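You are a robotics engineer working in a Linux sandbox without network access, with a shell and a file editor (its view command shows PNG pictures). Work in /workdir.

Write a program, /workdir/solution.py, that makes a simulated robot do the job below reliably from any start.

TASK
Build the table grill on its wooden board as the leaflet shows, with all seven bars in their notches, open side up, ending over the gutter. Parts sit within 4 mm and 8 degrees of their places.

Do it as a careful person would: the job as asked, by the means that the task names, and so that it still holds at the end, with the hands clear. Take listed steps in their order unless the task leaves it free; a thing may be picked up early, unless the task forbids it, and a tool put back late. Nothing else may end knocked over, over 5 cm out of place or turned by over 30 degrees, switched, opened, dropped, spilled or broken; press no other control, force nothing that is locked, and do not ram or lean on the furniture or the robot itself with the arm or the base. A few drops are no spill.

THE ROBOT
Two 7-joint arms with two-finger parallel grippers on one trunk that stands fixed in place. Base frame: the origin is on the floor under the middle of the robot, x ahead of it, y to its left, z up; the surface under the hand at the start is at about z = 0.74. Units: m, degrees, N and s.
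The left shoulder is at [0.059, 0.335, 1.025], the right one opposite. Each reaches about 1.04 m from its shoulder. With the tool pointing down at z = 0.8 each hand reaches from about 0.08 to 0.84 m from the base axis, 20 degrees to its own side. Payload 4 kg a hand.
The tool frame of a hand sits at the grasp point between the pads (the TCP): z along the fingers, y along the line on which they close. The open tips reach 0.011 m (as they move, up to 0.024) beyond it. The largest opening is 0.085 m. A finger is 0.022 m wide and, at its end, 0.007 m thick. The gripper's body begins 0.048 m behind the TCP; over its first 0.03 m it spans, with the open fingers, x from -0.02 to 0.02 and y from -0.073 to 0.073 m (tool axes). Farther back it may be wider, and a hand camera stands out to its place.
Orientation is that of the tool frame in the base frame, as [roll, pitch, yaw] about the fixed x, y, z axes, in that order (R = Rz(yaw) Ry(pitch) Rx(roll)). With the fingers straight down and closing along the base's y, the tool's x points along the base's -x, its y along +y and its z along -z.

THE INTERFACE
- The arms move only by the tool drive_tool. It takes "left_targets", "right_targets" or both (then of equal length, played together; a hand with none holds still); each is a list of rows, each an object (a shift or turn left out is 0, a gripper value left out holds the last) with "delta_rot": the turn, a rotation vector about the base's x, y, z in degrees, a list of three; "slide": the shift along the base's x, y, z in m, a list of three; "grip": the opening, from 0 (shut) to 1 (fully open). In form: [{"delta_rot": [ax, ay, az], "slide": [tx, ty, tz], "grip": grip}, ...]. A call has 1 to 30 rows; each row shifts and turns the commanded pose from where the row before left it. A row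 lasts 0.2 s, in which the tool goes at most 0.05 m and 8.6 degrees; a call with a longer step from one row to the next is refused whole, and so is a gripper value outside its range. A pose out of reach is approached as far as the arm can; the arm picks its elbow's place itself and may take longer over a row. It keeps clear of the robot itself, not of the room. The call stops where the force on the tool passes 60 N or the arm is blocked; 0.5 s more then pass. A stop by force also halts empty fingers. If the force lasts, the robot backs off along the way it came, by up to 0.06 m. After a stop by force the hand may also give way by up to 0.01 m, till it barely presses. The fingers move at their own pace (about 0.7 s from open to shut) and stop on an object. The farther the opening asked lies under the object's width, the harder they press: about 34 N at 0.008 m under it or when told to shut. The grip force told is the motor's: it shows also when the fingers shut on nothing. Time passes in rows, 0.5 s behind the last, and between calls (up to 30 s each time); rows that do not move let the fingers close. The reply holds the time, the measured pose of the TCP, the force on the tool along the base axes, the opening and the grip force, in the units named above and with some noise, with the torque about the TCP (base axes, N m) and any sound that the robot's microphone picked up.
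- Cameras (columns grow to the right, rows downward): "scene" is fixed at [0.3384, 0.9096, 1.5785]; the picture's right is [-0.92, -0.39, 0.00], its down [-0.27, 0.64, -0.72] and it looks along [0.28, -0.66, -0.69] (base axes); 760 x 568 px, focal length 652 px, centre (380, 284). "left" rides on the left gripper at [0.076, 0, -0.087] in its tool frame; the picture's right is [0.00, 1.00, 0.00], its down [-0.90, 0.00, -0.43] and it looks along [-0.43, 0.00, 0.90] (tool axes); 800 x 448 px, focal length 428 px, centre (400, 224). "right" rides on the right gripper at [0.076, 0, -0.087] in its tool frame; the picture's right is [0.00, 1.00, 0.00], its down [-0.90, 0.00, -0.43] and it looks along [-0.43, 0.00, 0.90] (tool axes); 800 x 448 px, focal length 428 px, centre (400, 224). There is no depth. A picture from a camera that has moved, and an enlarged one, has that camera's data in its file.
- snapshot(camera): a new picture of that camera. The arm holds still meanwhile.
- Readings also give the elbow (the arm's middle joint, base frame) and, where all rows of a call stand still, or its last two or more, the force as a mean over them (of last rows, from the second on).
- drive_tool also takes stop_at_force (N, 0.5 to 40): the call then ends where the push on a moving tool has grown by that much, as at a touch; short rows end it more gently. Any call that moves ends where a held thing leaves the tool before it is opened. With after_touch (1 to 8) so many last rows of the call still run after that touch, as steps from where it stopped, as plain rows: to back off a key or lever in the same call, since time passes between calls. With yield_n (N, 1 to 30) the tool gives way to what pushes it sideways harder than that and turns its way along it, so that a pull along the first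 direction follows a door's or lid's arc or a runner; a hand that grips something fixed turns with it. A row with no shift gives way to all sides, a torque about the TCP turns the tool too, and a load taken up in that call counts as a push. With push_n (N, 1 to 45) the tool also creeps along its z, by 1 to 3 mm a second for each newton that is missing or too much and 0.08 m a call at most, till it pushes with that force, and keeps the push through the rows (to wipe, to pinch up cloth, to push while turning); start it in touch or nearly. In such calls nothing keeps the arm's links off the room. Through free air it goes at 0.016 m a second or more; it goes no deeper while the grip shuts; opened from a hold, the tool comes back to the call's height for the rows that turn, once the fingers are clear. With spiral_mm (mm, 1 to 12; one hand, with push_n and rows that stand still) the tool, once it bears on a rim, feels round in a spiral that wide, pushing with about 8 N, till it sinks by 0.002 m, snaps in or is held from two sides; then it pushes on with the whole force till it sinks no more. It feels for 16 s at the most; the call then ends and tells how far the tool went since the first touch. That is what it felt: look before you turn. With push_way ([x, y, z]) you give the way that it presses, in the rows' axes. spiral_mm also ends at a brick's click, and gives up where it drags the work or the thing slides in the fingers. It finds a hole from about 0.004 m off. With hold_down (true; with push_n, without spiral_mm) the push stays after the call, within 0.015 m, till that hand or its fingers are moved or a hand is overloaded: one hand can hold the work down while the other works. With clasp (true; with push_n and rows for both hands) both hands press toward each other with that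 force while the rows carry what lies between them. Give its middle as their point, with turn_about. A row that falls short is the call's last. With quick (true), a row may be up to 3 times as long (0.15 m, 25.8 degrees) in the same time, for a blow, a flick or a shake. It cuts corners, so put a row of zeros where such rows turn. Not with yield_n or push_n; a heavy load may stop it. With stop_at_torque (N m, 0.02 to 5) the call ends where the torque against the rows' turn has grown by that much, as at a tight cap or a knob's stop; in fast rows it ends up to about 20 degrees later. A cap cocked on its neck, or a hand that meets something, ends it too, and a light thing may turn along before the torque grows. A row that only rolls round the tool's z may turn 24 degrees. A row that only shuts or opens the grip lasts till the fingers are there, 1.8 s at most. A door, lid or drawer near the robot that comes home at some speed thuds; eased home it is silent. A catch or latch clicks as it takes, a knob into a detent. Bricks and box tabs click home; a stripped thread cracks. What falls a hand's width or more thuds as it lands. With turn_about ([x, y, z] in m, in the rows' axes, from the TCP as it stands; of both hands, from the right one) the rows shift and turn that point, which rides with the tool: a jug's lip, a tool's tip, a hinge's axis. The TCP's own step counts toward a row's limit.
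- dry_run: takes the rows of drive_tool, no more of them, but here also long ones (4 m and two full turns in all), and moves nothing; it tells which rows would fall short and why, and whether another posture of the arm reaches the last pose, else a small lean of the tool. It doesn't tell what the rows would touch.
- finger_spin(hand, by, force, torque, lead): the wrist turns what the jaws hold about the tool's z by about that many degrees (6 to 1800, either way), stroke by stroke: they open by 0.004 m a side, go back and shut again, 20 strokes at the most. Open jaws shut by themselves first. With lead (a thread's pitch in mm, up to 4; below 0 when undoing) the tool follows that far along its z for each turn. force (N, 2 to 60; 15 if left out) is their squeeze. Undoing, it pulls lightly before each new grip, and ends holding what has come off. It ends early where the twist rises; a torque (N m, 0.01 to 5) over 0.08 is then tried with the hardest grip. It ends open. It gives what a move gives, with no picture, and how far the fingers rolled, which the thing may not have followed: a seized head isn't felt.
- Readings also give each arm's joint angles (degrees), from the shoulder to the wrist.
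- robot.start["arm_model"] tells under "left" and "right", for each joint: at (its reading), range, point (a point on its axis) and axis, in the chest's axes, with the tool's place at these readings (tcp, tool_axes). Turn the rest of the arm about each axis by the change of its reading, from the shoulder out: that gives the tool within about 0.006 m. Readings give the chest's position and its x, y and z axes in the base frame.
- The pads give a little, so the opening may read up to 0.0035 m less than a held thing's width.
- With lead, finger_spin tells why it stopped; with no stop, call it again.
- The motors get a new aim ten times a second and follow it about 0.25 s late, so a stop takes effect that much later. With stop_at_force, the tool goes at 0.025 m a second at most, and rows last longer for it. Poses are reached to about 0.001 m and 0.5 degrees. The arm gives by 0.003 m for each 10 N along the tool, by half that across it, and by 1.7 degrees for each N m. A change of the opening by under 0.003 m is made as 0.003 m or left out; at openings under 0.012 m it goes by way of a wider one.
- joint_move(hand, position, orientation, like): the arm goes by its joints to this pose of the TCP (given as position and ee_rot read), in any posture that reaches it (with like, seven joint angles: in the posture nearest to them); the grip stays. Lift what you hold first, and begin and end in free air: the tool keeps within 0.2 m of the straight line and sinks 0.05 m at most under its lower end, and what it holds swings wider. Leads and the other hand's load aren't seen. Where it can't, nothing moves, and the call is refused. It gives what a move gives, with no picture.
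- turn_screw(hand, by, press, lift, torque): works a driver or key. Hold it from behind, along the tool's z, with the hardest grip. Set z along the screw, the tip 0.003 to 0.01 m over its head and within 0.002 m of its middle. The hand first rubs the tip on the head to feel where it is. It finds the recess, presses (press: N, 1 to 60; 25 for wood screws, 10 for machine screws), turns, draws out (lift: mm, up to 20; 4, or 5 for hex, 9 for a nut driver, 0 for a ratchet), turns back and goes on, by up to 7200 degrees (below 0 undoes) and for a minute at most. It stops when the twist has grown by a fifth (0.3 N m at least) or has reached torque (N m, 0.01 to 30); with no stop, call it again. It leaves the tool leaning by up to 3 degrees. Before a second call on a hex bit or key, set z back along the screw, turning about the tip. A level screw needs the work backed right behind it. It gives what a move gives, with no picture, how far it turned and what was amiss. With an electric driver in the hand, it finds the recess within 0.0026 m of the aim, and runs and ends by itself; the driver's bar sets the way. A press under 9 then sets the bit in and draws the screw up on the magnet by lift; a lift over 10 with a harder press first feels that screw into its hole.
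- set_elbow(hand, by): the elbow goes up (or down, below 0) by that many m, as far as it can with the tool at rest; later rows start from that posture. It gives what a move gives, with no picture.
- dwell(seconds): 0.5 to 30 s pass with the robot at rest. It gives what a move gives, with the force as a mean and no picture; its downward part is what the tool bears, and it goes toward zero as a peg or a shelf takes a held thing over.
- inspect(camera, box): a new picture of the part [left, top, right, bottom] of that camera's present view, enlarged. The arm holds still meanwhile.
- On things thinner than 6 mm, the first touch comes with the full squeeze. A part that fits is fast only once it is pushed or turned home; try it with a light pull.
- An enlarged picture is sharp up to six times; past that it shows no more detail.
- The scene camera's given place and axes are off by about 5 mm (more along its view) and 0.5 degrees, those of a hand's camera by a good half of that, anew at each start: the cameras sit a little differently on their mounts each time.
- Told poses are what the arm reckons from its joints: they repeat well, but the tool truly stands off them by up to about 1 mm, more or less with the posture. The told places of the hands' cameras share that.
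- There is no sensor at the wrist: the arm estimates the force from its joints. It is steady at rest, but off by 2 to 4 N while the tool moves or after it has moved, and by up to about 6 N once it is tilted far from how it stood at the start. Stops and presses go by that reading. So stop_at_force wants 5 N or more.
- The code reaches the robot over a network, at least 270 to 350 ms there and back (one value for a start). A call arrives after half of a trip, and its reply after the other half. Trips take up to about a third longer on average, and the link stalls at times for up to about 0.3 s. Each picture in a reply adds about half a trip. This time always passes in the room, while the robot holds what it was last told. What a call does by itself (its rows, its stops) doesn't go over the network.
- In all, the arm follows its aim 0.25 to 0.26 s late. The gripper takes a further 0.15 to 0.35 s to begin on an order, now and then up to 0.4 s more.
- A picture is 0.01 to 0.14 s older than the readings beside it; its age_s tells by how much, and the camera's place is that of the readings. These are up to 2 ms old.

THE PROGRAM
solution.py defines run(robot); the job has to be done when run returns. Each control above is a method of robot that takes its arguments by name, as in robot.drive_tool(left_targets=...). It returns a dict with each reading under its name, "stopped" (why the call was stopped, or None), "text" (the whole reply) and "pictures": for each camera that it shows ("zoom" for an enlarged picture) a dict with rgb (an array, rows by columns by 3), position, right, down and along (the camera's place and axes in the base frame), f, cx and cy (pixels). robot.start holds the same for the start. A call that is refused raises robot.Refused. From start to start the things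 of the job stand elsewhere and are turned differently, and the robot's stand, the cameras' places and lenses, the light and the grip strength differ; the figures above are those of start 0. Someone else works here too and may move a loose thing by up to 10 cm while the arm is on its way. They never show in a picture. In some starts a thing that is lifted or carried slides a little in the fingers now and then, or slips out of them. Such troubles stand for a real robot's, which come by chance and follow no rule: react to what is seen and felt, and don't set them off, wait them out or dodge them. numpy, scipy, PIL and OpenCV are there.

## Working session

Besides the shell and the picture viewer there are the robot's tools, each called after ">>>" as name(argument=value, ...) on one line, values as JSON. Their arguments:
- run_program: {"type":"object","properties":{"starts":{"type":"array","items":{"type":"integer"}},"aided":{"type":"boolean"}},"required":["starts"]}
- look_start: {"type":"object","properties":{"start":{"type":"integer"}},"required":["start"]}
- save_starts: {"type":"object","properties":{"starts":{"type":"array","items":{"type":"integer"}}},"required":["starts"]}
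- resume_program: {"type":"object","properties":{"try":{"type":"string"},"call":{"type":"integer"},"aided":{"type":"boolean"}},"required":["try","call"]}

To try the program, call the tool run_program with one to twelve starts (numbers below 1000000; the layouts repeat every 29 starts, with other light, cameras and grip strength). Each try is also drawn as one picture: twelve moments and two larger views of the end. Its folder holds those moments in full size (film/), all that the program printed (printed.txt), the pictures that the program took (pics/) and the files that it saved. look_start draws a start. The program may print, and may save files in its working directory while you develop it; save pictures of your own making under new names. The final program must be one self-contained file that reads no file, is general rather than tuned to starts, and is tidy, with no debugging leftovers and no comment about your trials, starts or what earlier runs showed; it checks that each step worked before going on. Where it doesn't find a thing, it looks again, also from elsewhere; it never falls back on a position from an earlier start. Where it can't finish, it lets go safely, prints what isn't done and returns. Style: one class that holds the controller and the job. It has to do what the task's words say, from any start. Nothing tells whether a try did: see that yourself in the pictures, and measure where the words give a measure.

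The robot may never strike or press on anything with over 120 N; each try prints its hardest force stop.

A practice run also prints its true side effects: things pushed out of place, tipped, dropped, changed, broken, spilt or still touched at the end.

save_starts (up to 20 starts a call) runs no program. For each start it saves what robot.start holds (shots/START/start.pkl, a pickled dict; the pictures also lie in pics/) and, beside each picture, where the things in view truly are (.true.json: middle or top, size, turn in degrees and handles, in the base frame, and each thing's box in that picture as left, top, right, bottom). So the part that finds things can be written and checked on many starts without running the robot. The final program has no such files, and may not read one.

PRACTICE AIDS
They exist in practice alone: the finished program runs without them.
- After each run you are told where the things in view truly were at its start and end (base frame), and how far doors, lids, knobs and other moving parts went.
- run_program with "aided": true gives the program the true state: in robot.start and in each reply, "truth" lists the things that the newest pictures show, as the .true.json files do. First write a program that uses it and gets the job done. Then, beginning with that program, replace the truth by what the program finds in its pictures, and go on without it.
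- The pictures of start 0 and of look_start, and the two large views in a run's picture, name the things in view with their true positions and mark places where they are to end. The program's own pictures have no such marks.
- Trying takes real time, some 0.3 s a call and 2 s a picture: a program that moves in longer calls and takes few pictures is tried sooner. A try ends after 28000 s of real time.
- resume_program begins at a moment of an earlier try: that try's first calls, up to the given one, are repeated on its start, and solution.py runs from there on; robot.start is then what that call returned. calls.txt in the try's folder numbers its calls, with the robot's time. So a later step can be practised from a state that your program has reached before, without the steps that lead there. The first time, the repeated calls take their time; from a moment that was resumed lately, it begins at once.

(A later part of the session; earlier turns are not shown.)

```bash
cd /workdir; cat src/p3_find.py src/p4_arms.py
```

```text
# ---------------------------------------------------------------- finding things on the table

CELL, LAYER = 0.002, 0.004
GRID_X, GRID_Y = np.arange(0.26, 1.1, CELL), np.arange(-0.74, 0.82, CELL)
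STEEL, WARM, ODD, WHITE = range(BINS, BINS + 4)
COLOURS = dict(board=WARM, pan=ODD, leaflet=WHITE, ember=ODD, gutter=ODD, full_rack=ODD, rail=STEEL, bar=STEEL, leg=STEEL)
RESTS = dict(leg=[LEVEL, LYING], bar=[LEVEL, ON_SIDE, UPSIDE_DOWN], gutter=[LEVEL, ON_SIDE, UPSIDE_DOWN], rail=[ON_SIDE])


def ramp(value, low, high):
    return np.clip((value - low) / (high - low), 0, 1)


def colour_maps(view):
    """For each pixel how like steel it is, how much warmer than the table, how unlike the table and how white."""
    smooth = cv2.GaussianBlur(view.rgb.astype(np.float32), (0, 0), 1.0)
    warmth, light = np.log((smooth[..., 0] + 14) / (smooth[..., 2] + 14)), smooth[..., 1]
    wood = (light > np.median(light)) & (warmth > 0.2)
    warmth, light = (image / np.median(image[wood] if wood.any() else image) for image in (warmth, light))
    grey, warm = ramp(warmth, 0.75, 0.45), ramp(warmth, 1.25, 1.6)
    narrow = ramp(light / cv2.morphologyEx(light + 0.02, cv2.MORPH_CLOSE, np.ones((35, 35), np.uint8)), 0.75, 0.45)
    return [np.maximum(grey, narrow * (1 - warm)), warm, np.max([grey, warm, ramp(light, 0.75, 0.5)], 0),
            grey * ramp(light, 0.6, 0.9)]


def clue_maps(view):
    """The view's nearness to edges (by direction, less what clutter gives) and its colours."""
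    nearness = np.exp(-0.5 * (np.arange(256, dtype=np.float32) / 8) ** 2)
    edges = 0.4 * nearness[view.distances[0]] + 0.6 * nearness[view.distances[1]]
    maps = [np.clip(image - 0.5 * cv2.blur(image, (61, 61)), 0, 1) for image in edges] + colour_maps(view)
    return (255 * np.array(maps)).astype(np.uint8)


def uncovered(view, blockers):
    """Which of the view's pixels show none of these shapes."""
    clear = np.ones(view.rgb.shape[:2], np.uint8)
    for shape, pose in view.blockers + blockers:
        for piece in shape.pieces:
            points = carry(inverse(view.eye) @ pose, piece)
            if points[:, 2].min() > 0.02:
                cv2.fillConvexPoly(clear, cv2.convexHull(project(view, points).astype(np.int32)), 0)
    clear[[0, -1]] = clear[:, [0, -1]] = 0
    return cv2.erode(clear, np.ones((5, 5), np.uint8))


def clues_at(layers, height):
    """The views' clues, brought to the level plane at this height and averaged: [kind of clue, x, y]."""
    total = np.zeros((BINS + 4, len(GRID_X), len(GRID_Y)), np.uint16)
    seen = np.zeros(total.shape[1:], np.float32)
    angles = np.arange(BINS) * np.pi / BINS
    for view, maps, clear in layers:
        back = inverse(view.eye)
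        points = carry(back, np.stack(np.broadcast_arrays(GRID_X[::8, None], GRID_Y[::8], height), -1))
        rough = project(view, points)
        inside = np.argwhere(((rough > -40) & (rough < view.size + 40)).all(-1))
        if not len(inside):
            continue
        area = tuple(slice(8 * low, 8 * high + 1) for low, high in zip(inside.min(0), inside.max(0)))
        points = carry(back, np.stack(np.broadcast_arrays(GRID_X[area[0], None], GRID_Y[area[1]], height), -1))
        column, row = np.moveaxis(np.rint(project(view, points)).clip(0, view.size - 1).astype(np.int32), -1, 0)
        weight = clear[row, column]
        flat, slope = row * view.size[0] + column, (points[::8, ::8, :2] / points[::8, ::8, 2:]).astype(np.float32)
        for k, way in enumerate(np.c_[-np.sin(angles), np.cos(angles), 0 * angles] @ back[:3, :3].T):
            along = way[:2] - slope * way[2]
            bins = np.rint(np.arctan2(-along[..., 0], along[..., 1]) / np.pi * BINS).astype(np.int32) % BINS
            bins = cv2.resize(bins, flat.shape[::-1], interpolation=cv2.INTER_NEAREST)
            total[(k,) + area] += maps.ravel()[bins * clear.size + flat] * weight
        total[(slice(BINS, None),) + area] += maps[BINS:, row, column] * weight
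        seen[area] += weight
    return (total / (seen + 0.3)).astype(np.uint8)


def resting(kind, axes):
    """The shape's pose when it lies on the table's origin with these axes."""
    return shift(z=TABLE - carry(axes, SHAPES[kind].hull)[:, 2].min()) @ axes


def template(shape, pose):
    """What the shape shows from above: points on its edges with their directions, and points on its top."""
    eye = frame((0, 0, 3), DOWN)
    above = SimpleNamespace(eye=eye, f=1000, centre=np.zeros(2) + 500, size=np.zeros(2) + 1000, blockers=[])
    index, _, weights = visible_edges(above, shape, inverse(eye) @ pose, [])
    ceiling = carry(pose, shape.hull)[:, 2].min() + 0.085
    low = carry(pose, shape.points[index])[:, 2] < ceiling
    index, weights = index[low], weights[low]
    ways = shape.tangents[index] @ pose[:3, :3].T
    angles = np.arctan2(-ways[:, 0], ways[:, 1])
    bins = np.rint(angles / np.pi * BINS).astype(int) % BINS
    chance = weights ** 2 / np.sqrt(np.bincount(bins, weights ** 2)[bins] + 10)
    pick = np.searchsorted(np.cumsum(chance), (np.arange(72) + 0.5) / 72 * chance.sum())
    inner = carry(pose, shape.inner)
    top = inner[~hidden(carry(inverse(eye), inner + 3 * MM * UP), shape, inverse(eye) @ pose)
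                & (inner[:, 2] < ceiling)]
    return carry(pose, shape.points[index[pick]]), angles[pick], top[:24]


def candidates(clues, kind, pose, yaws, area):
    """The poses, turned and shifted over the area, at which the clues speak most for the thing, with their scores."""
    points, angles, top = template(SHAPES[kind], pose)
    margin = int(np.linalg.norm(np.vstack([points, top])[:, :2], axis=1).max() / CELL) + 2
    best, best_yaw = (np.zeros(area.shape, np.float32) for _ in range(2))

    def gather(spots, channels, yaw):
        total = np.zeros(np.add(best.shape, 2 * margin), np.uint16)
        for (i, j), z, channel in zip(margin - np.rint(carry(turn("z", yaw), spots)[:, :2] / CELL).astype(int),
                                      spots[:, 2], channels):
            total[i:i + len(GRID_X), j:j + len(GRID_Y)] += clues(round((z - TABLE) / LAYER))[channel]
        return total[margin:-margin, margin:-margin] / np.float32(255 * len(spots))

    for yaw in yaws:
        score = gather(points, np.rint((angles / np.pi + yaw / 180) * BINS).astype(int) % BINS, yaw)
        if kind in COLOURS:
            score *= 0.04 + gather(top, [COLOURS[kind]] * len(top), yaw)
        best_yaw[score > best] = yaw
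        np.maximum(best, score, out=best)
    peaks = np.argwhere((best == cv2.dilate(best, np.ones((7, 7), np.uint8))) & (best > 0.06) & area)
    peaks = peaks[np.argsort(-best[tuple(peaks.T)])[:80]]
    return [(best[i, j], shift(GRID_X[i], GRID_Y[j]) @ turn("z", best_yaw[i, j]) @ pose) for i, j in peaks]


def table_area(views):
    """Which cells of the grid lie on the table: the hull of the largest patch of bare wood."""
    layers = [(view, 255 - view.clues, uncovered(view, [])) for view in views]
    bare = cv2.morphologyEx((clues_at(layers, TABLE)[ODD] > 140).astype(np.uint8), cv2.MORPH_OPEN, np.ones((3, 3)))
    patches = cv2.findContours(cv2.dilate(bare, np.ones((7, 7))), cv2.RETR_EXTERNAL, cv2.CHAIN_APPROX_SIMPLE)[0]
    area = np.zeros(bare.shape, np.uint8)
    if patches:
        cv2.fillConvexPoly(area, cv2.convexHull(max(patches, key=cv2.contourArea)), 1)
    return cv2.erode(area, np.ones((7, 7))) > 0


def yaws_for(kind, axes):
    if kind == "leg":
        return [0] if axes is LEVEL else range(0, 180, 10)
    if kind == "leaflet":
        return range(-135, -44, 2)
    return range(0, 360 if kind == "pan" or axes is ON_SIDE else 180, 3)


def thing_at(kind, pose, score=1.0):
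    return SimpleNamespace(kind=kind, pose=pose, score=score, seat=None, fetched=False)


def outlines(things):
    return [(SHAPES[thing.kind], thing.pose) for thing in things]


def find(views, wanted, known, area, rests, height=0.0):
    """Up to wanted[kind] things of each kind that rest this high over the area, clear of all other things."""
    layers = [(view, view.clues, uncovered(view, outlines(known))) for view in views]
    clues = lru_cache(None)(lambda level: clues_at(layers, TABLE + LAYER * level))
    queue = [(-score, 0, kind, pose, score) for kind in wanted if wanted[kind] for axes in rests.get(kind, [LEVEL])
             for score, pose in candidates(clues, kind, shift(z=height) @ resting(kind, axes), yaws_for(kind, axes), area)]
    found = []
    while queue:
        queue.sort(key=lambda entry: -entry[0])
        rank, fitted, kind, pose, score = queue.pop()
        if sum(thing.kind == kind for thing in found) == wanted[kind] or -rank < 0.07:
            continue
        if any(gap(SOLIDS[kind], pose, SOLIDS[thing.kind], thing.pose, 0) < (-1.2 if fitted else -2.5) * MM
               for thing in known + found):
            continue
        if fitted:
            found.append(thing_at(kind, pose, -rank))
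        else:
            result = fit_pose(views, SHAPES[kind], pose, spread(3, 3, yaw=2), outlines(known + found), frame(pose[:3, 3]))
            queue.append((-score * ramp(result.quality, 0.2, 0.55), 1, kind, result.pose, score))
    return found


# ---------------------------------------------------------------- the arms' reach

SIDE = dict(left=1, right=-1)
OTHER = dict(left="right", right="left")
SHOULDER = {hand: np.array([0.059, 0.335 * side, 1.025]) for hand, side in SIDE.items()}
UPPER_ARM, FOREARM, WRIST, SPAN = 0.4208, 0.3143, 0.3095, 0.722
DOWN = np.diag([-1.0, 1.0, -1.0])
MOUNT = frame((0.076, 0, -0.087), np.array([(0, 1, 0), (-0.903, 0, -0.42964), (-0.42964, 0, 0.903)]).T)


def wrist_of(hand, poses):
    """Where the wrist stands, seen from the shoulder."""
    return poses[..., :3, 3] - WRIST * poses[..., :3, 2] - SHOULDER[hand]


def yaw_of(hand, poses):
    """The yaw in the middle of the last joint's range, and how far the tool is turned from it."""
    x, z = poses[..., :3, 0], poses[..., :3, 2]
    level = x + x[..., 2:] / (1.0001 - z[..., 2:]) * z
    wrist = wrist_of(hand, poses)
    middle = np.degrees(np.arctan2(wrist[..., 1], wrist[..., 0])) - 20 * SIDE[hand] + 180
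    return middle, (np.degrees(np.arctan2(-level[..., 1], -level[..., 0])) - middle + 180) % 360 - 180


def strain(hand, poses):
    """How near tool poses are to the arm's limits: about 0 at ease, about 1 near one, infinite beyond."""
    wrist = wrist_of(hand, poses)
    span, way = np.linalg.norm(wrist, axis=-1, keepdims=True), unit(wrist)
    along = (UPPER_ARM ** 2 - FOREARM ** 2 + span ** 2) / (2 * span)
    elbow = along * way + np.sqrt(np.maximum(UPPER_ARM ** 2 - along ** 2, 0)) * unit(UP - way[..., 2:] * way)
    bend = np.degrees(np.arccos((unit(wrist - elbow) * poses[..., :3, 2]).sum(-1).clip(-1, 1)))
    shoulder = np.degrees(np.arctan2((elbow[..., :2] * unit(wrist[..., :2])).sum(-1), elbow[..., 2]))
    lean = np.degrees(np.arccos(-poses[..., 2, 2].clip(-1, 1)))
    across = -SIDE[hand] * poses[..., 1, 3]
    shares = np.array([(span[..., 0] - 0.68) / (SPAN - 0.68), (bend - 95) / 18, (35 - bend) / 22, (25 - shoulder) / 18,
                       lean / 62, (np.abs(yaw_of(hand, poses)[1]) - 90) / 58, across / 0.2]).clip(0)
    return np.where(shares.max(0) > 1, np.inf, (shares ** 2).sum(0))


def to_posture(hand, pose, last_joint=0.0):
    """A tool pose as its position, its lean (two angles) and its yaw, counted as the last joint turns."""
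    way = pose[:3, 2]
    lean = unit((way[1], -way[0], 0)) * np.degrees(np.arccos(np.clip(-way[2], -1, 1)))
    middle, yaw = yaw_of(hand, pose)
    return np.r_[pose[:3, 3], lean[:2], middle + yaw + 360 * np.round((-SIDE[hand] * last_joint - yaw) / 360)]


def from_posture(posture):
    return twist(np.r_[posture[:3], np.radians(posture[3:5]), 0]) @ turn("z", posture[5]) @ frame(axes=DOWN)


def between(start, end, step=0.04, angle=7.0):
    """The poses of a straight move between two postures, from the first step to the end."""
    way = end - start
    count = int(np.ceil(max(np.linalg.norm(way[:3]) / step, np.linalg.norm(way[3:]) / angle, 1e-6)))
    return [from_posture(start + way * k / count) for k in range(1, count + 1)]


def within_reach(hand, pose):
    """The pose, drawn level towards the shoulder as far as the arm needs."""
    wrist = wrist_of(hand, pose)
    excess = np.linalg.norm(wrist[:2]) - np.sqrt(SPAN ** 2 - wrist[2] ** 2)
    return shift(*-max(excess, 0) * unit(wrist[:2])) @ pose


def aimed(eye, target, side):
    """The tool pose that points the hand's camera from eye at target, with the camera on this side of the hand."""
    along = unit(np.subtract(target, eye))
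    right = unit(np.cross(along, side))
    return frame(eye, np.c_[right, np.cross(along, right), along]) @ inverse(MOUNT)


def rows_along(start, poses):
    return [dict(slide=(b[:3, 3] - a[:3, 3]).tolist(), delta_rot=rotation_between(a, b).tolist())
            for a, b in zip([start] + poses, poses)]


# ---------------------------------------------------------------- grasps

def site(point, width, bites, cost=0.0, roll=0, tilts=range(-60, 61, 10)):
    """A place to grip (mm) from above, or from a side turned by roll; bites are how far the tips pass it."""
    return SimpleNamespace(pose=shift(*np.multiply(point, MM)) @ turn("x", roll) @ frame(axes=DOWN), width=width,
                           bites=bites, cost=cost, tilts=tilts)


SLIGHT = range(-40, 41, 20)
SITES = dict(
    leg=[site((0, 0, 8), 19, (14, 7)), site((0, 0, 0), 19, (7.5, 5), 0.5, tilts=(-90, 90)),
         site((0, 0, 10), 19, (4, 2, 0.5), 0.5, tilts=(-55, -50, -45, -40, -35, 35, 40, 45, 50, 55))],
    pan=[site((x, y, z), 3, (24, 16), cost + abs(x) / 25) for x in (0, -20, 20) for y, z, cost in ((-78.7, 44, 0), (78.7, 74, 0.3))],
    ember=[site((x, y, 18), 3, (11, 6), abs(x) / 40) for x in (0, -20, 20) for y in (-40.5, 40.5)],
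    gutter=[site((x, y, 15), 2.5, (9, 6, 3), abs(x) / 50) for x in (0, -20, 20, -45, 45) for y in (-11.75, 11.75)]
    + [site((x, 0, 10), width, (bite, 2), abs(x) / 50, roll, SLIGHT) for x in (0, -45, 45)
       for roll, width, bite in ((0, 26, 7), (90, 20, 11), (-90, 20, 11), (180, 26, 7))],
    rail=[site((x, 0, 22), 4, (12, 6, 0), (x / 50) ** 2) for x in (0, -16.5, 16.5, -33, 33, -49.5, 49.5, -82.5, 82.5)]
    + [site((x, 0, 17.5), 35, (0.6,), (x / 50) ** 2, roll, (0,)) for x in (-16.5, 16.5, -49.5, 49.5) for roll in (-90, 90)],
    bar=[site((x, 0, 11), 16, (5.5, 3.5, 1.5, -0.5), (x / 40) ** 2) for x in (0, -12, 12, -24, 24, -36, 36)]
    + [site((x, 0, 8), 16, (6.5, 3.5, 1), (x / 40) ** 2, roll, SLIGHT) for x in (0, -24, 24, -45, 45) for roll in (-90, 90, 180)])
SYMMETRIES = {kind: np.array([LEVEL, turn("z", 180)]) for kind in SITES}
SYMMETRIES.update(pan=np.array([LEVEL]),
                  leg=np.array([end @ turn("z", yaw) for end in (LEVEL, UPSIDE_DOWN) for yaw in range(0, 360, 15)]))
ROLLS = np.array([0, -7, 7, -12, 12, -17, 17, -22, 22, -27, 27])
MEETINGS = np.array([shift(x, y, z) @ turn("zyx", (yaw, lean, roll)) for x in (0.45, 0.58) for y in (0, -0.1, 0.1)
                     for z in (0.96, 1.04) for yaw in (0, -30, 30) for lean in (0, -25) for roll in (0, -15, 15)])


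@lru_cache(None)
def grasps_of(kind):
    """The ways to hold a part: the tool's poses in the part's frame, with their widths and costs.

    A hand may also come with a roll, to which the pads then turn the part; rolls holds these turns.
    """
    ways = [(spot, spot.pose @ turn("z", flip) @ turn("y", tilt) @ shift(z=(bite - tip_reach(spot.width)) * MM), rank)
            for spot in SITES[kind] for flip in ((0,) if kind == "leg" else (0, 180)) for tilt in spot.tilts
            for rank, bite in enumerate(spot.bites)]
    turns = np.array([turn("x", roll) for roll in ROLLS[:dict(leg=1, pan=1, rail=3).get(kind)]])
    pivots = [shift(z=0.008) if kind == "rail" else spot.pose for spot, _, _ in ways]
    return SimpleNamespace(poses=np.array([pose for _, pose, _ in ways]), widths=[spot.width for spot, _, _ in ways],
                           costs=np.array([spot.cost + 0.25 * rank for spot, _, rank in ways]),
                           rolls=np.array([pivot @ turns @ inverse(pivot) for pivot in pivots]))


def room_for(pose, opening, things, most=0.012):
    """How far a hand at this pose and opening (mm) stays from the things."""
    return min([most] + [gap(gripper_shape(round(opening)), pose, SOLIDS[thing.kind], thing.pose, most) for thing in things])


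def lowest(shape, poses):
    return (poses[..., 2, :3] @ shape.hull.T).min(-1) + poses[..., 2, 3]


def crowding(pose, width, spares, part, things):
    """The cost of a hand's nearness to things when it stands open round the part, and the best opening (mm)."""
    best = np.inf, None
    for rank, opening in enumerate(np.add(width, spares)):
        if (0.4 * rank < best[0] and min(lowest(gripper_shape(round(each)), pose) for each in (width, opening)) > TABLE + MM
                and room_for(pose, opening, [part], MM) > 0.5 * MM):
            room = room_for(pose, opening, things)
            cost = 0.4 * rank + 2 * ramp(room, 0.008, 0) ** 2
            if room > 0 and cost < best[0]:
                best = cost, opening
    return best


def options(hand, kind, tools, parts, costs, spares, things):
    """One end of a move. For each grasp it holds a floor under its cost, and finds its easiest tool pose when asked."""
    grasps = grasps_of(kind)
    costs = costs + np.maximum(strain(hand, tools), strain(hand, shift(z=0.02) @ tools)) + grasps.costs[:, None] / 2
    costs[np.abs(tools[..., 2, 1]) > 0.47] = np.inf
    things = [thing for thing in things if min(np.linalg.norm((parts - thing.pose)[:, :2, 3], axis=1)) < 0.55]

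    @lru_cache(None)
    def best(g):
        way = SimpleNamespace(cost=np.inf)
        for k in np.argsort(costs[g]):
            if costs[g, k] >= way.cost:
                break
            extra, opening = crowding(tools[g, k], grasps.widths[g], spares, thing_at(kind, parts[k]), things)
            if costs[g, k] + extra < way.cost:
                way = SimpleNamespace(cost=costs[g, k] + extra, hand=hand, tool=tools[g, k], pose=parts[k], opening=opening,
                                      width=grasps.widths[g], held=inverse(grasps.poses[g]))
        return way

    return SimpleNamespace(hand=hand, floors=costs.min(1), best=best)


def ways_to_take(hand, part, things, whim=0.0):
    """A hand's options to take the part; whim is a random cost, to come upon other ways after a failure."""
    grasps, turns = grasps_of(part.kind), SYMMETRIES[part.kind]
    aligned = (part.pose @ turns[None, :, None] @ grasps.rolls[:, None]).reshape(len(grasps.poses), -1, 4, 4)
    costs = np.tile(0.2 * np.abs(ROLLS[:grasps.rolls.shape[1]]), len(turns)) + whim * RANDOM.random((len(aligned), 1))
    costs[lowest(SOLIDS[part.kind], aligned) < lowest(SOLIDS[part.kind], part.pose) - 0.002] = np.inf
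    return options(hand, part.kind, aligned @ grasps.poses[:, None], np.array([part.pose] * aligned.shape[1]), costs,
                   (20, 13, 8), things)


def ways_to_put(hand, kind, places, things):
    """A hand's options to bring a part to one of the places (cost, pose)."""
    ends = np.array([pose @ symmetry for _, pose in places for symmetry in SYMMETRIES[kind]])
    costs = np.repeat([cost for cost, _ in places], len(SYMMETRIES[kind]))
    return options(hand, kind, ends @ grasps_of(kind).poses[:, None], ends, costs, (12, 7, 4), things)


def plan_carry(takes, puts, bound):
    """The easiest move with one hand, if it costs less than bound."""
    plan, floors = None, takes.floors + puts.floors
    for g in np.argsort(floors):
        if floors[g] >= bound:
            break
        if puts.best(g).cost + takes.floors[g] < bound and puts.best(g).cost + takes.best(g).cost < bound:
            bound = takes.best(g).cost + puts.best(g).cost
            plan = SimpleNamespace(cost=bound, take=takes.best(g), put=puts.best(g), meeting=None)
    return plan


def meeting_for(kind, take, put, things):
    """The cost and the part's pose at which one hand best gives it to the other."""
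    a, b = inverse(take.held), inverse(put.held)
    if gap(gripper_shape(round(take.width + 12)), a, gripper_shape(round(put.width + 24)), b, 0.012) < 0.012:
        return np.inf, None
    across = unit(carry(a, -WRIST * UP) - carry(b, -WRIST * UP)) * SIDE[take.hand]
    ahead = unit(np.cross(a[:3, 2] + b[:3, 2], across))
    poses = MEETINGS @ inverse(frame((a + b)[:3, 3] / 2, np.c_[ahead, across, np.cross(ahead, across)]))
    costs = strain(take.hand, poses @ a) + strain(put.hand, poses @ b) + 3 * poses[:, 2, 3]
    for k in np.argsort(costs)[:20]:
        if (min(room_for(poses[k] @ hold, 50, things, 0.04) for hold in (a, b)) >= 0.04
                and all(gap(SOLIDS[kind], poses[k], SOLIDS[thing.kind], thing.pose, 0.04) >= 0.04 for thing in things)):
            return costs[k], poses[k]
    return np.inf, None


def plan_handover(kind, takes, puts, things, bound):
    """The easiest move in which one hand takes a long part and the other puts it, if it costs less than bound."""
    holds, plan = grasps_of(kind).poses, None
    givers, takers = (np.flatnonzero(np.isfinite(ways.floors)) for ways in (takes, puts))
    floors = takes.floors[givers, None] + puts.floors[takers] + 3
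    for back, least in ((-0.015, 0.045), (0.05, 0.08), (0.11, 0.125), (0.25, 0.2)):
        points = holds[:, :3, 3] - back * holds[:, :3, 2]
        floors[np.linalg.norm(points[givers, None] - points[takers], axis=-1) < least] = np.inf
    tries = 0
    for k in np.argsort(floors, None):
        if floors.flat[k] >= bound or tries == 200:
            break
        put = puts.best(takers[k % len(takers)])
        take = takes.best(givers[k // len(takers)]) if put.cost < bound else put
        if take.cost + put.cost + 3 < bound:
            tries += 1
            cost, meeting = meeting_for(kind, take, put, things)
            if take.cost + put.cost + cost < bound:
                bound = take.cost + put.cost + cost
                plan = SimpleNamespace(cost=bound, take=take, put=put, meeting=meeting)
    return plan


def plan_move(part, puts, things, bound, whim=0.0):
    """The easiest way to bring a part to where puts (each hand's options) lead, if it costs less than bound."""
    takes, plan = [ways_to_take(hand, part, things, whim) for hand in HANDS], None
    for take, put in zip(takes, puts):
        plan = plan_carry(take, put, plan.cost if plan else bound) or plan
    if part.kind in ("gutter", "rail", "bar"):
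        for take, put in zip(takes, puts[::-1]):
            plan = plan_handover(part.kind, take, put, things, plan.cost - 2 if plan else bound) or plan
    if plan:
        plan.part = part
    return plan


def free_spots(part, things, area):
    """Places at which the part could lie on the table with room around it, the nearest first."""
    shape = SOLIDS[part.kind]
    rest = max(RESTS.get(part.kind, [LEVEL]), key=lambda axes: max(
        (part.pose @ symmetry)[2, :3] @ axes[2, :3] for symmetry in SYMMETRIES[part.kind]))
    taken = (~area).astype(np.uint8)
    for thing in things:
        cells = (carry(thing.pose, SOLIDS[thing.kind].hull)[:, 1::-1] - (GRID_Y[0], GRID_X[0])) / CELL
        cv2.fillConvexPoly(taken, cv2.convexHull(np.rint(cells).astype(np.int32)), 1)
    room = CELL * cv2.distanceTransform(1 - taken, cv2.DIST_L2, 3)
    cells = np.argwhere(room[::5, ::5] > 0.025) * 5
    cells = cells[(GRID_X[cells[:, 0]] < 0.76) & (np.abs(GRID_Y[cells[:, 1]]) < 0.66)]
    spots = []
    for yaw in range(0, 360 if rest is ON_SIDE or part.kind == "pan" else 180, 15):
        pose = turn("z", yaw) @ resting(part.kind, rest)
        body = np.unique(np.rint(carry(pose, shape.probes)[:, :2] / (3 * CELL)).astype(int), axis=0) * 3
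        under = (cells[:, None] + body).clip(0, np.subtract(room.shape, 1))
        least = room[under[..., 0], under[..., 1]].min(1)
        for (i, j), margin in zip(cells[least > 0.016], least[least > 0.016]):
            spot = shift(GRID_X[i], GRID_Y[j]) @ pose
            spots.append((np.linalg.norm((spot - part.pose)[:2, 3]) + 8 * max(0.045 - margin, 0) + max(spot[0, 3] - 0.62, 0), spot))
    chosen = []
    for _, spot in sorted(spots, key=lambda entry: entry[0]):
        if all(np.linalg.norm((spot - other)[:2, 3]) + 0.1 * np.linalg.norm((spot - other)[:2, :3]) > 0.1 for other in chosen):
            chosen.append(spot)
            yield spot
```

```bash
cd /workdir; cat src/p5_job.py
```

```text
# ---------------------------------------------------------------- the job

STEPS = dict(leg=4, pan=1, ember=1, gutter=1, rail=2, bar=7)
SEATS = dict(leg=[shift(x * MM, y * MM, 0.044) for x, y in HOLES], pan=[shift(z=0.064)], ember=[shift(z=0.003)],
             gutter=[shift(0, -0.0946, 0.027)], rail=[shift(0, y, 0.03) for y in (0.048, -0.048)],
             bar=[shift(x * MM, -0.009, 0.056) @ turn("z", 90) for x in NOTCHES])
ENTRY = dict(leg=0.012, pan=0.012, ember=0.005, gutter=0.012, rail=0.012, bar=0.009)
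ENDS = dict(leg=box(0, 0, 0, 0, -32, 0), pan=box(-105, 105, -60, 60, 0, 0), ember=box(-85, 85, -42, 42, 0, 0),
            gutter=box(-111, 111, -13, 13, 0, 0), rail=box(-123, 123, 0, 0, 8, 8), bar=box(-60, 60, -4, 4, 0, 0))
ENDS = {kind: points * MM for kind, points in ENDS.items()}


class Trouble(Exception):
    """A step did not work as planned."""


class GrillBuilder:
    """Drives the two arms and builds the grill."""

    def __init__(self, robot):
        self.robot, self.state = robot, robot.start
        self.mounts = {hand: MOUNT for hand in HANDS}
        self.things, self.area = [], None
        self.parked, self.holding, self.setbacks = set(), None, 0

    # ------------------------------------------------------------ moving

    def tool(self, hand):
        angles = self.state[hand + "_ee_rot"]
        return frame(self.state[hand + "_position"], Rotation.from_euler("xyz", angles, degrees=True).as_matrix())

    def opening(self, hand):
        return self.state[hand + "_opening"] / MM

    def posture(self, hand):
        return to_posture(hand, self.tool(hand), self.state[hand + "_joint angles"][6])

    def drive(self, paths, opening=None, **options):
        """Leads the hands through their poses. With options that ask for a stop at a touch, tells if it came."""
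        rows = {hand: rows_along(self.tool(hand), path) for hand, path in paths.items()}
        count = max(map(len, rows.values())) + 1
        for own in rows.values():
            own += [dict(slide=[0, 0, 0]) for _ in range(count - len(own))]
            if opening is not None:
                own[0]["grip"] = min(opening / 85, 1)
        for first in range(0, count, 30):
            self.state = self.robot.drive_tool(**{hand + "_targets": own[first:first + 30] for hand, own in rows.items()},
                                               **options)
            if self.state["stopped"] and not options:
                raise Trouble(self.state["stopped"])
            if self.state["stopped"]:
                return True
        return False

    def off(self, hand, goal):
        """How far the tool is from a pose: in mm, with a degree counted as 2 mm."""
        here = self.tool(hand)
        return max(np.linalg.norm((goal - here)[:3, 3]) / MM, 2 * np.linalg.norm(rotation_between(here, goal)))

    def move(self, hand, goal, step=0.02, opening=None, **options):
        """A straight move."""
        return self.drive({hand: between(self.posture(hand), to_posture(hand, goal), step, 5.0)}, opening, **options)

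    def settle(self, hand, goal):
        """Takes out what is left between the tool and a near pose, as far as the arm's fineness allows."""
        for _ in range(3):
            here = self.tool(hand)
            slide, spin = (goal - here)[:3, 3], rotation_between(here, goal)
            slide, spin = slide * (np.abs(slide) > (0.55 * MM, 0.55 * MM, 0.8 * MM)), spin * (np.abs(spin) > 0.4)
            if not slide.any() and not spin.any():
                break
            self.move(hand, frame(here[:3, 3] + slide, twist(np.r_[slide, spin * DEG])[:3, :3] @ here[:3, :3]), 0.005)
        if self.off(hand, goal) > 4:
            raise Trouble(f"the {hand} hand does not get to its place")

    def stroke(self, hand, height, step, **options):
        """Goes straight up or down to this height."""
        return self.move(hand, shift(z=height - self.tool(hand)[2, 3]) @ self.tool(hand), step, **options)

    def grip(self, hand, opening):
        self.drive({hand: []}, opening)

    def route(self, hand, goal, obstacles, load=None):
        """The lowest way up, across and down that keeps the hand and its load clear of the obstacles."""
        start, end = self.posture(hand), to_posture(hand, goal)
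        shapes = [(gripper_shape(round(self.opening(hand))), LEVEL)] + ([load] if load else [])
        for height in np.arange(max(start[2], end[2]), 1.3, 0.015):
            a, b = (np.r_[ends[:2], height, ends[3:]] for ends in (start, end))
            across = [within_reach(hand, pose) for pose in between(a, b, 0.035, 7.0)]
            if all(carry(pose @ held, shape.hull)[:, 2].min() > TABLE + 0.025
                   and all(gap(shape, pose @ held, SOLIDS[thing.kind], thing.pose, 0.025) >= 0.025 for thing in obstacles)
                   for pose in across for shape, held in shapes):
                break
        up, down = ([within_reach(hand, pose) for pose in between(*ends, 0.025)] if abs(ends[0][2] - ends[1][2]) > MM else []
                    for ends in ((start, a), (b, end)))
        return up + across + down

    def travel(self, hand, goal, opening=None, part=None, held=None):
        """Goes to a pose over everything on the table, with the part that the hand holds."""
        self.parked.discard(hand)
        goal = within_reach(hand, goal)
        obstacles = [thing for thing in self.things if thing is not part]
        for _ in range(3):
            self.drive({hand: self.route(hand, goal, obstacles, part and (SOLIDS[part.kind], held))}, opening)
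            self.raise_elbow(hand)
            if self.off(hand, goal) < 6:
                return
        raise Trouble(f"the {hand} hand does not get to its place")

    def raise_elbow(self, hand):
        """Brings an elbow that has wandered to one side back to the top."""
        way = unit(wrist_of(hand, self.tool(hand)))
        elbow = self.state[hand + "_elbow"] - SHOULDER[hand]
        elbow -= (elbow @ way) * way
        if np.linalg.norm(elbow) > 0.1 and unit(elbow) @ unit(UP - way[2] * way) < np.cos(35 * DEG):
            self.state = self.robot.set_elbow(hand=hand, by=0.2)

    def park(self, hand):
        """Takes the hand aside, to where its camera watches the grill."""
        if hand not in self.parked:
            middle, side = self.one("board").pose[:3, 3], SIDE[hand]
            eye = (max(middle[0] - 0.1, 0.52), side * max(0.38, side * middle[1] + 0.45), TABLE + 0.46)
            self.travel(hand, aimed(eye, middle + 0.08 * UP, (0, side, 0)), 85)
            self.parked.add(hand)

    # ------------------------------------------------------------ looking

    def view_of(self, hand, picture):
        view = make_view(picture, self.tool(hand) @ self.mounts[hand])
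        view.hand, view.tool, view.opening = hand, self.tool(hand), self.opening(hand)
        view.blockers = [(gripper_shape(round(self.opening(each)), each != hand), self.tool(each)) for each in HANDS]
        return view

    def look(self, hand):
        return self.view_of(hand, self.robot.snapshot(camera=hand)["pictures"][hand])

    def watch(self, hand):
        """An enlarged view of the grill from the parked hand."""
        return self.view_of(hand, self.robot.inspect(camera=hand, box=[200, 112, 600, 336])["pictures"]["zoom"])

    def one(self, kind):
        return next((thing for thing in self.things if thing.kind == kind), None)

    def others(self, *things):
        return [other for other in self.things if all(other is not thing for thing in things)]

    def fit_fingers(self, views):
        """Finds how each camera sits on its hand, from where it sees the finger pads."""
        for hand in HANDS:
            pads = LEVEL
            for search in (True, False):
                terms = [(view, shape, lambda x, seen=inverse(MOUNT) @ pads: seen @ twist(x), [(cover, view.tool @ pads)])
                         for view in views if view.hand == hand for shape, cover in [pads_shape(round(view.opening, 1))]]
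                bare = [(SimpleNamespace(**{**vars(view), "blockers": [], "eye": view.tool @ MOUNT}), *rest)
                        for view, *rest in terms]
                pads = pads @ twist(fit(bare, spread(4, 3, 4, 0.2, 0.15, 0.2), search))
            self.mounts[hand] = inverse(pads) @ MOUNT
        for view in views:
            view.eye = view.tool @ self.mounts[view.hand]

    def fit_skews(self, views, things):
        """Turns each camera about its fingertips until all views agree on where these things are."""
        def skew(x, hand):
            first = 3 * HANDS.index(hand)
            return twist(np.r_[0, 0, 0, x[first:first + 3]])

        def place(x, k):
            return things[k].pose @ twist((x[6 + 3 * k], x[7 + 3 * k], 0, 0, 0, x[8 + 3 * k]))

        terms = [(view, SHAPES[thing.kind],
                  lambda x, view=view, k=k: inverse(view.tool @ skew(x, view.hand) @ self.mounts[view.hand]) @ place(x, k),
                  outlines(self.others(thing))) for view in views for k, thing in enumerate(things)]
        x = fit(terms, np.r_[np.full(6, 0.4 * DEG), np.tile((2 * MM, 2 * MM, DEG), len(things))], False)
        for hand in HANDS:
            self.mounts[hand] = skew(x, hand) @ self.mounts[hand]
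        for view in views:
            view.eye = view.tool @ self.mounts[view.hand]

    def tour(self):
        """Pictures of the whole table from above, from other places after each setback."""
        views = []
        self.parked.clear()
        back, aside = ((0, 0), (0, 0), (0.05, 0.09), (0.05, -0.09))[self.setbacks % 4]
        for far, left, right in ((0, 0.42, -0.14), (1, 0.42, -0.12), (1, 0.14, -0.42), (0, 0.14, -0.42)):
            x, lean = (0.72, -32) if far else (0.59, 0)
            goals = {hand: from_posture(np.array((x - back, y + aside, 1.055, 0, lean, 180)))
                     for hand, y in zip(HANDS, (left, right))}
            self.drive({hand: self.route(hand, goal, self.things) for hand, goal in goals.items()}, 85)
            for hand in HANDS:
                self.raise_elbow(hand)
            views += [self.look(hand) for hand in HANDS]
        return views

    def refit(self, views, thing, sigma, search=True):
        """Fits a thing again near its known pose; sigma holds along and about the base's axes."""
        middle = carry(thing.pose, (SHAPES[thing.kind].low + SHAPES[thing.kind].high) / 2)
        return fit_pose(views, SHAPES[thing.kind], thing.pose, sigma, outlines(self.others(thing)), frame(middle), search)

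    def survey(self):
        """Finds the grill as far as it is built, and all the things that lie around it."""
        views, first = [], self.area is None
        if first:
            views = [self.view_of(hand, self.robot.start["pictures"][hand]) for hand in HANDS]
            self.drive({hand: [] for hand in HANDS}, 20)
            narrow = [self.look(hand) for hand in HANDS]
        views += self.tour()
        if first:
            self.fit_fingers(views + narrow)
        for view in views:
            view.clues = clue_maps(view)
        if first:
            self.area = table_area(views)
        self.things = self.grill()
        self.find_grill(views)
        for kinds in (("pan", "leaflet"), ("ember", "gutter", "block", "full_rack" if self.lacking("rail") else "rack"),
                      ("rail", "bar", "leg")):
            self.things += find(views, {kind: self.lacking(kind) for kind in kinds}, self.things, self.area, RESTS)
            self.find_racked_rails(views)
        for thing in self.others(*self.grill()):
            thing.pose = self.refit(views, thing, spread(1.5, 1.5, yaw=0.7), False).pose

    def lacking(self, kind):
        return STEPS.get(kind, 1) - sum(thing.kind == kind for thing in self.things)

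    def find_grill(self, views):
        """Checks that the grill stands where it stood, or else finds it by its board or its pan."""
        base = self.one("pan") or self.one("board")
        seen = base and self.refit(views, base, spread(3, 3, yaw=1.5))
        if not seen or seen.quality < 0.4:
            kind, height = ("pan", base.pose[2, 3] - TABLE) if self.one("pan") else ("board", 0.0)
            found = find(views, {kind: 1}, [], self.area, RESTS, height)
            if not found:
                raise Trouble(f"the grill's {kind} is not to be seen")
            seen = found[0]
            if kind == "board" and seen.pose[0, 1] < 0:
                seen.pose = seen.pose @ turn("z", 180)
        if not base:
            self.things = [seen]
            self.fit_skews(views, self.things)
            seen.pose = self.refit(views, seen, spread(1.5, 1.5, yaw=0.7), False).pose
            return
        motion = seen.pose @ inverse(base.pose)
        for thing in self.things:
            thing.pose = motion @ thing.pose

    def find_racked_rails(self, views):
        rack = self.one("full_rack")
        if rack:
            rack.kind = "rack"
            rails = [thing_at("rail", rack.pose @ shift(0, y, 0.008)) for y in (0.024, -0.024)]
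            for rail in rails:
                seen = fit_pose(views, SHAPES["rail"], rail.pose, spread(3, 1, yaw=0.4), outlines(self.things))
                rail.pose, rail.score = seen.pose, seen.quality
            rails.sort(key=lambda rail: -rail.score)
            self.things += [rail for rail in rails[:self.lacking("rail")] if rail.score > max(0.3, 0.6 * rails[0].score)]

    # ------------------------------------------------------------ the grill

    def base_for(self, kind):
        return self.one("board" if kind in ("leg", "pan") else "pan")

    def seat_pose(self, kind, seat):
        return self.base_for(kind).pose @ SEATS[kind][seat]

    def grill(self):
        return [thing for thing in self.things if thing.kind == "board" or thing.seat is not None]

    def gauge(self, hand, part, sigma, pivot, held):
        """Measures a part against the grill with both cameras, and puts the grill where this hand finds it."""
        views = [self.look(hand), self.watch(OTHER[hand])]
        bases = outlines(thing for thing in self.grill() if thing.kind in ("board", "pan") and thing is not part)
        seen = fit_on_grill(views, bases, SHAPES[part.kind], part.pose, sigma, pivot, outlines(self.others(part)), held)
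        if seen.base_quality < 0.3:
            raise Trouble("the grill is not where it was")
        back = inverse(seen.error)
        level = frame(carry(back, pivot[:3, 3]) * (1, 1, 0)) @ turn("z", heading(back)) @ frame(-pivot[:3, 3] * (1, 1, 0))
        for thing in self.grill():
            thing.pose = level @ thing.pose
        seen.pose, seen.rest = level @ seen.pose, back @ inverse(level)
        return seen

    def loose(self, kind=None):
        return [thing for thing in self.things if thing.kind in STEPS and thing.seat is None and kind in (None, thing.kind)]

    def next_seat(self, kind):
        """The first free seat for this kind; for the legs the farthest one."""
        seats = set(range(STEPS[kind])) - {thing.seat for thing in self.things if thing.kind == kind}
        return max(seats, key=lambda seat: np.linalg.norm(self.seat_pose(kind, seat)[:2, 3])) if kind == "leg" else min(seats)

    def ways_to_seat(self, kind, pose, things):
        leans = (0, -6, 6) if kind == "rail" else (0,)
        places = [(abs(lean) / 5, pose @ shift(z=0.012) @ turn("x", lean) @ shift(z=-0.012)) for lean in leans]
        return [ways_to_put(hand, kind, places, things) for hand in HANDS]

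    def plan_fetch(self, part, puts, later, bound):
        """The easiest way to lay a part on a free spot from which, with the later things built, it goes to its seat."""
        things, best = self.others(part), None
        for spot in itertools.islice(free_spots(part, things + later, self.area), 16):
            onward = plan_move(thing_at(part.kind, spot), puts, things + later, bound)
            plan = onward and plan_move(part, [ways_to_put(hand, part.kind, [(0, spot)], things) for hand in HANDS], things,
                                        20 if best is None else best.cost + best.onward - onward.cost, 0.7 * self.setbacks)
            if plan:
                best, plan.onward, plan.seat = plan, onward.cost, None
                if onward.cost < 3:
                    break
        return best

    def plan_ahead(self):
        """A way to fetch a part that would be hard to get at once the fire pan stands on its legs."""
        pan = thing_at("pan", self.seat_pose("pan", 0))
        later = [pan, thing_at("gutter", pan.pose @ SEATS["gutter"][0])]
        for part in self.loose("gutter") + self.loose("ember") + self.loose("bar"):
            if part.fetched or gap(SOLIDS[part.kind], part.pose, SOLIDS["board"], self.one("board").pose, 0.2) >= 0.2:
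                continue
            part.fetched, built = True, later[:2 if part.kind == "bar" else 1]
            things = self.others(part, self.one("pan"))
            puts = self.ways_to_seat(part.kind, pan.pose @ SEATS[part.kind][STEPS[part.kind] // 2], built)
            hemmed, now = (plan_move(part, puts, things + extra, 20) for extra in (built, []))
            if now and (not hemmed or hemmed.cost > now.cost + 1):
                plan = self.plan_fetch(part, puts, built, hemmed.cost - 1 if hemmed else 20)
                if plan:
                    return plan
        return None

    def choose(self, kind):
        """How to go on with a part of this kind: which one, with which hands and grasps, to its seat or nearer to it."""
        plan = self.plan_ahead() if kind == "pan" else None
        if plan:
            return plan
        seat = self.next_seat(kind)
        pose = self.seat_pose(kind, seat)
        puts = self.ways_to_seat(kind, pose, self.grill() + self.others(*self.grill(), *self.loose()))
        parts = sorted(self.loose(kind), key=lambda thing: np.linalg.norm((thing.pose - pose)[:2, 3]))
        for part in parts:
            if not plan or plan.cost > 3:
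                plan = plan_move(part, puts, self.others(part), plan.cost if plan else 20, 0.7 * self.setbacks) or plan
        if plan:
            plan.seat, plan.symmetry = seat, inverse(pose) @ plan.put.pose
        for part in parts:
            plan = plan or self.plan_fetch(part, puts, [], 20)
        if not plan:
            raise Trouble(f"no {kind} can be found and reached")
        return plan

    def check_hold(self, plan):
        if not max(plan.width - 4, 1.3) < self.opening(plan.hand) < plan.width + 3:
            raise Trouble(f"the {plan.part.kind} is not between the fingers")

    def pick(self, plan):
        hand, part = plan.hand, plan.part
        self.park(OTHER[hand])
        self.travel(hand, shift(z=0.07) @ part.pose @ plan.pick, max(plan.opening, 45))
        seen = self.refit([self.look(hand)], part, spread(2.5, 2.5, yaw=0 if part.kind == "leg" else 1.5))
        if seen.quality < 0.42 or seen.weakest < 0.15:
            raise Trouble(f"the {part.kind} is not where it was")
        part.pose = seen.pose
        plan.origin = part.pose @ plan.pick
        self.move(hand, within_reach(hand, shift(z=0.04) @ plan.origin), opening=plan.opening)
        if self.move(hand, plan.origin, 0.005, stop_at_force=10):
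            raise Trouble(f"the hand met something on its way to the {part.kind}")
        self.settle(hand, plan.origin)
        self.holding = plan
        self.grip(hand, 0)
        self.check_hold(plan)
        self.move(hand, within_reach(hand, shift(z=0.03) @ self.tool(hand)), 0.008)
        self.check_hold(plan)

    def let_go(self, hand, opening):
        self.grip(hand, opening)
        self.holding = None
        self.move(hand, within_reach(hand, shift(z=0.06) @ self.tool(hand)), 0.01)

    def back_off(self):
        """Sets a part that is still held back where it was taken, and takes both hands up."""
        plan, self.holding = self.holding, None
        if plan:
            hand = plan.hand
            if self.opening(hand) > 1.3:
                if self.off(hand, plan.origin) > 5:
                    self.travel(hand, shift(z=0.03) @ plan.origin, part=plan.part, held=plan.held)
                    self.move(hand, shift(z=-0.003) @ plan.origin, 0.003, stop_at_force=7)
                self.let_go(hand, max(plan.opening, self.opening(hand) + 6))
        for hand in HANDS:
            if self.tool(hand)[2, 3] < TABLE + 0.22:
                self.move(hand, within_reach(hand, shift(z=0.06) @ self.tool(hand)), 0.01)

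    def measure(self, plan, sigma):
        """Measures the held part; gives the tool's pose that would put it in its seat."""
        part, tool = plan.part, self.tool(plan.hand)
        self.check_hold(plan)
        part.pose = tool @ plan.held
        seen = self.gauge(plan.hand, part, [sigma, spread(5, 0.4, 5, 1.5, 8, 1)], tool @ shift(z=0.015), True)
        if seen.quality < 0.3:
            raise Trouble(f"the {part.kind} has shifted in the fingers")
        plan.held, part.pose = inverse(tool) @ seen.rest @ seen.pose, seen.pose
        return seen.rest @ self.seat_pose(part.kind, plan.seat) @ plan.symmetry @ inverse(plan.held)

    def misfit(self, part, seat):
        """How far a part's farthest end is from its place in this seat: sideways and in height."""
        ends = ENDS[part.kind]
        gaps = min((carry(part.pose, ends) - carry(self.seat_pose(part.kind, seat) @ symmetry, ends)
                    for symmetry in SYMMETRIES[part.kind]), key=np.linalg.norm)
        return np.linalg.norm(gaps[:, :2], axis=1).max(), np.abs(gaps[:, 2]).max()

    def place(self, plan):
        hand, part = plan.hand, plan.part
        entry = ENTRY[part.kind]
        goal = self.seat_pose(part.kind, plan.seat) @ plan.symmetry @ inverse(plan.held)
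        self.travel(hand, shift(z=0.045) @ goal, part=part, held=plan.held)
        goal = self.measure(plan, spread(1.2, 0.4, 1, 1.5, 1.5, 0.7))
        for x, y in ((0, 0), (0, 0), (1, 0), (-1, 0), (0, 1), (0, -1)):
            self.move(hand, shift(z=entry + 0.003) @ goal, 0.006)
            goal = shift(1.5 * MM * x, 1.5 * MM * y) @ self.measure(plan, spread(0.7, 0.3, 0.5, 1, 0.7, 0.5))
            self.settle(hand, shift(z=self.tool(hand)[2, 3] - goal[2, 3]) @ goal)
            self.stroke(hand, goal[2, 3] - 0.003, 0.002, stop_at_force=7)
            goal = self.measure(plan, spread(0.7, 0.3, 0.7, 1, 1, 0.5))
            if self.misfit(part, plan.seat)[1] < 0.003:
                break
        else:
            raise Trouble(f"the {part.kind} does not go into its seat")
        self.let_go(hand, plan.release)
        part.pose = self.seat_pose(part.kind, plan.seat)
        part.pose = self.gauge(hand, part, [spread(1.5, 1.5, 1, 1, 1, 1)], part.pose, False).pose
        self.misfit(part, plan.seat)
        offset = inverse(self.seat_pose(part.kind, plan.seat)) @ part.pose
        part.pose, part.seat = self.seat_pose(part.kind, plan.seat), plan.seat
        if part.kind == "pan":
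            part.pose = part.pose @ shift(*offset[:2, 3]) @ turn("z", heading(offset))

    def to_do(self):
        """The parts that are not in their seats yet, in the leaflet's order."""
        seated = [thing.kind for thing in self.grill()]
        return [kind for kind, count in STEPS.items() for _ in range(count - seated.count(kind))]

    def run(self):
        while self.setbacks < 4:
            try:
                self.back_off()
                self.survey()
                while self.to_do():
                    plan = self.choose(self.to_do()[0])
                    self.pick(plan)
                    self.place(plan)
                    self.setbacks = 0
                for hand in HANDS:
                    self.park(hand)
                return
            except (Trouble, self.robot.Refused):
                self.setbacks += 1
        print("not done:", ", ".join(self.to_do()))


def run(robot):
    GrillBuilder(robot).run()
```

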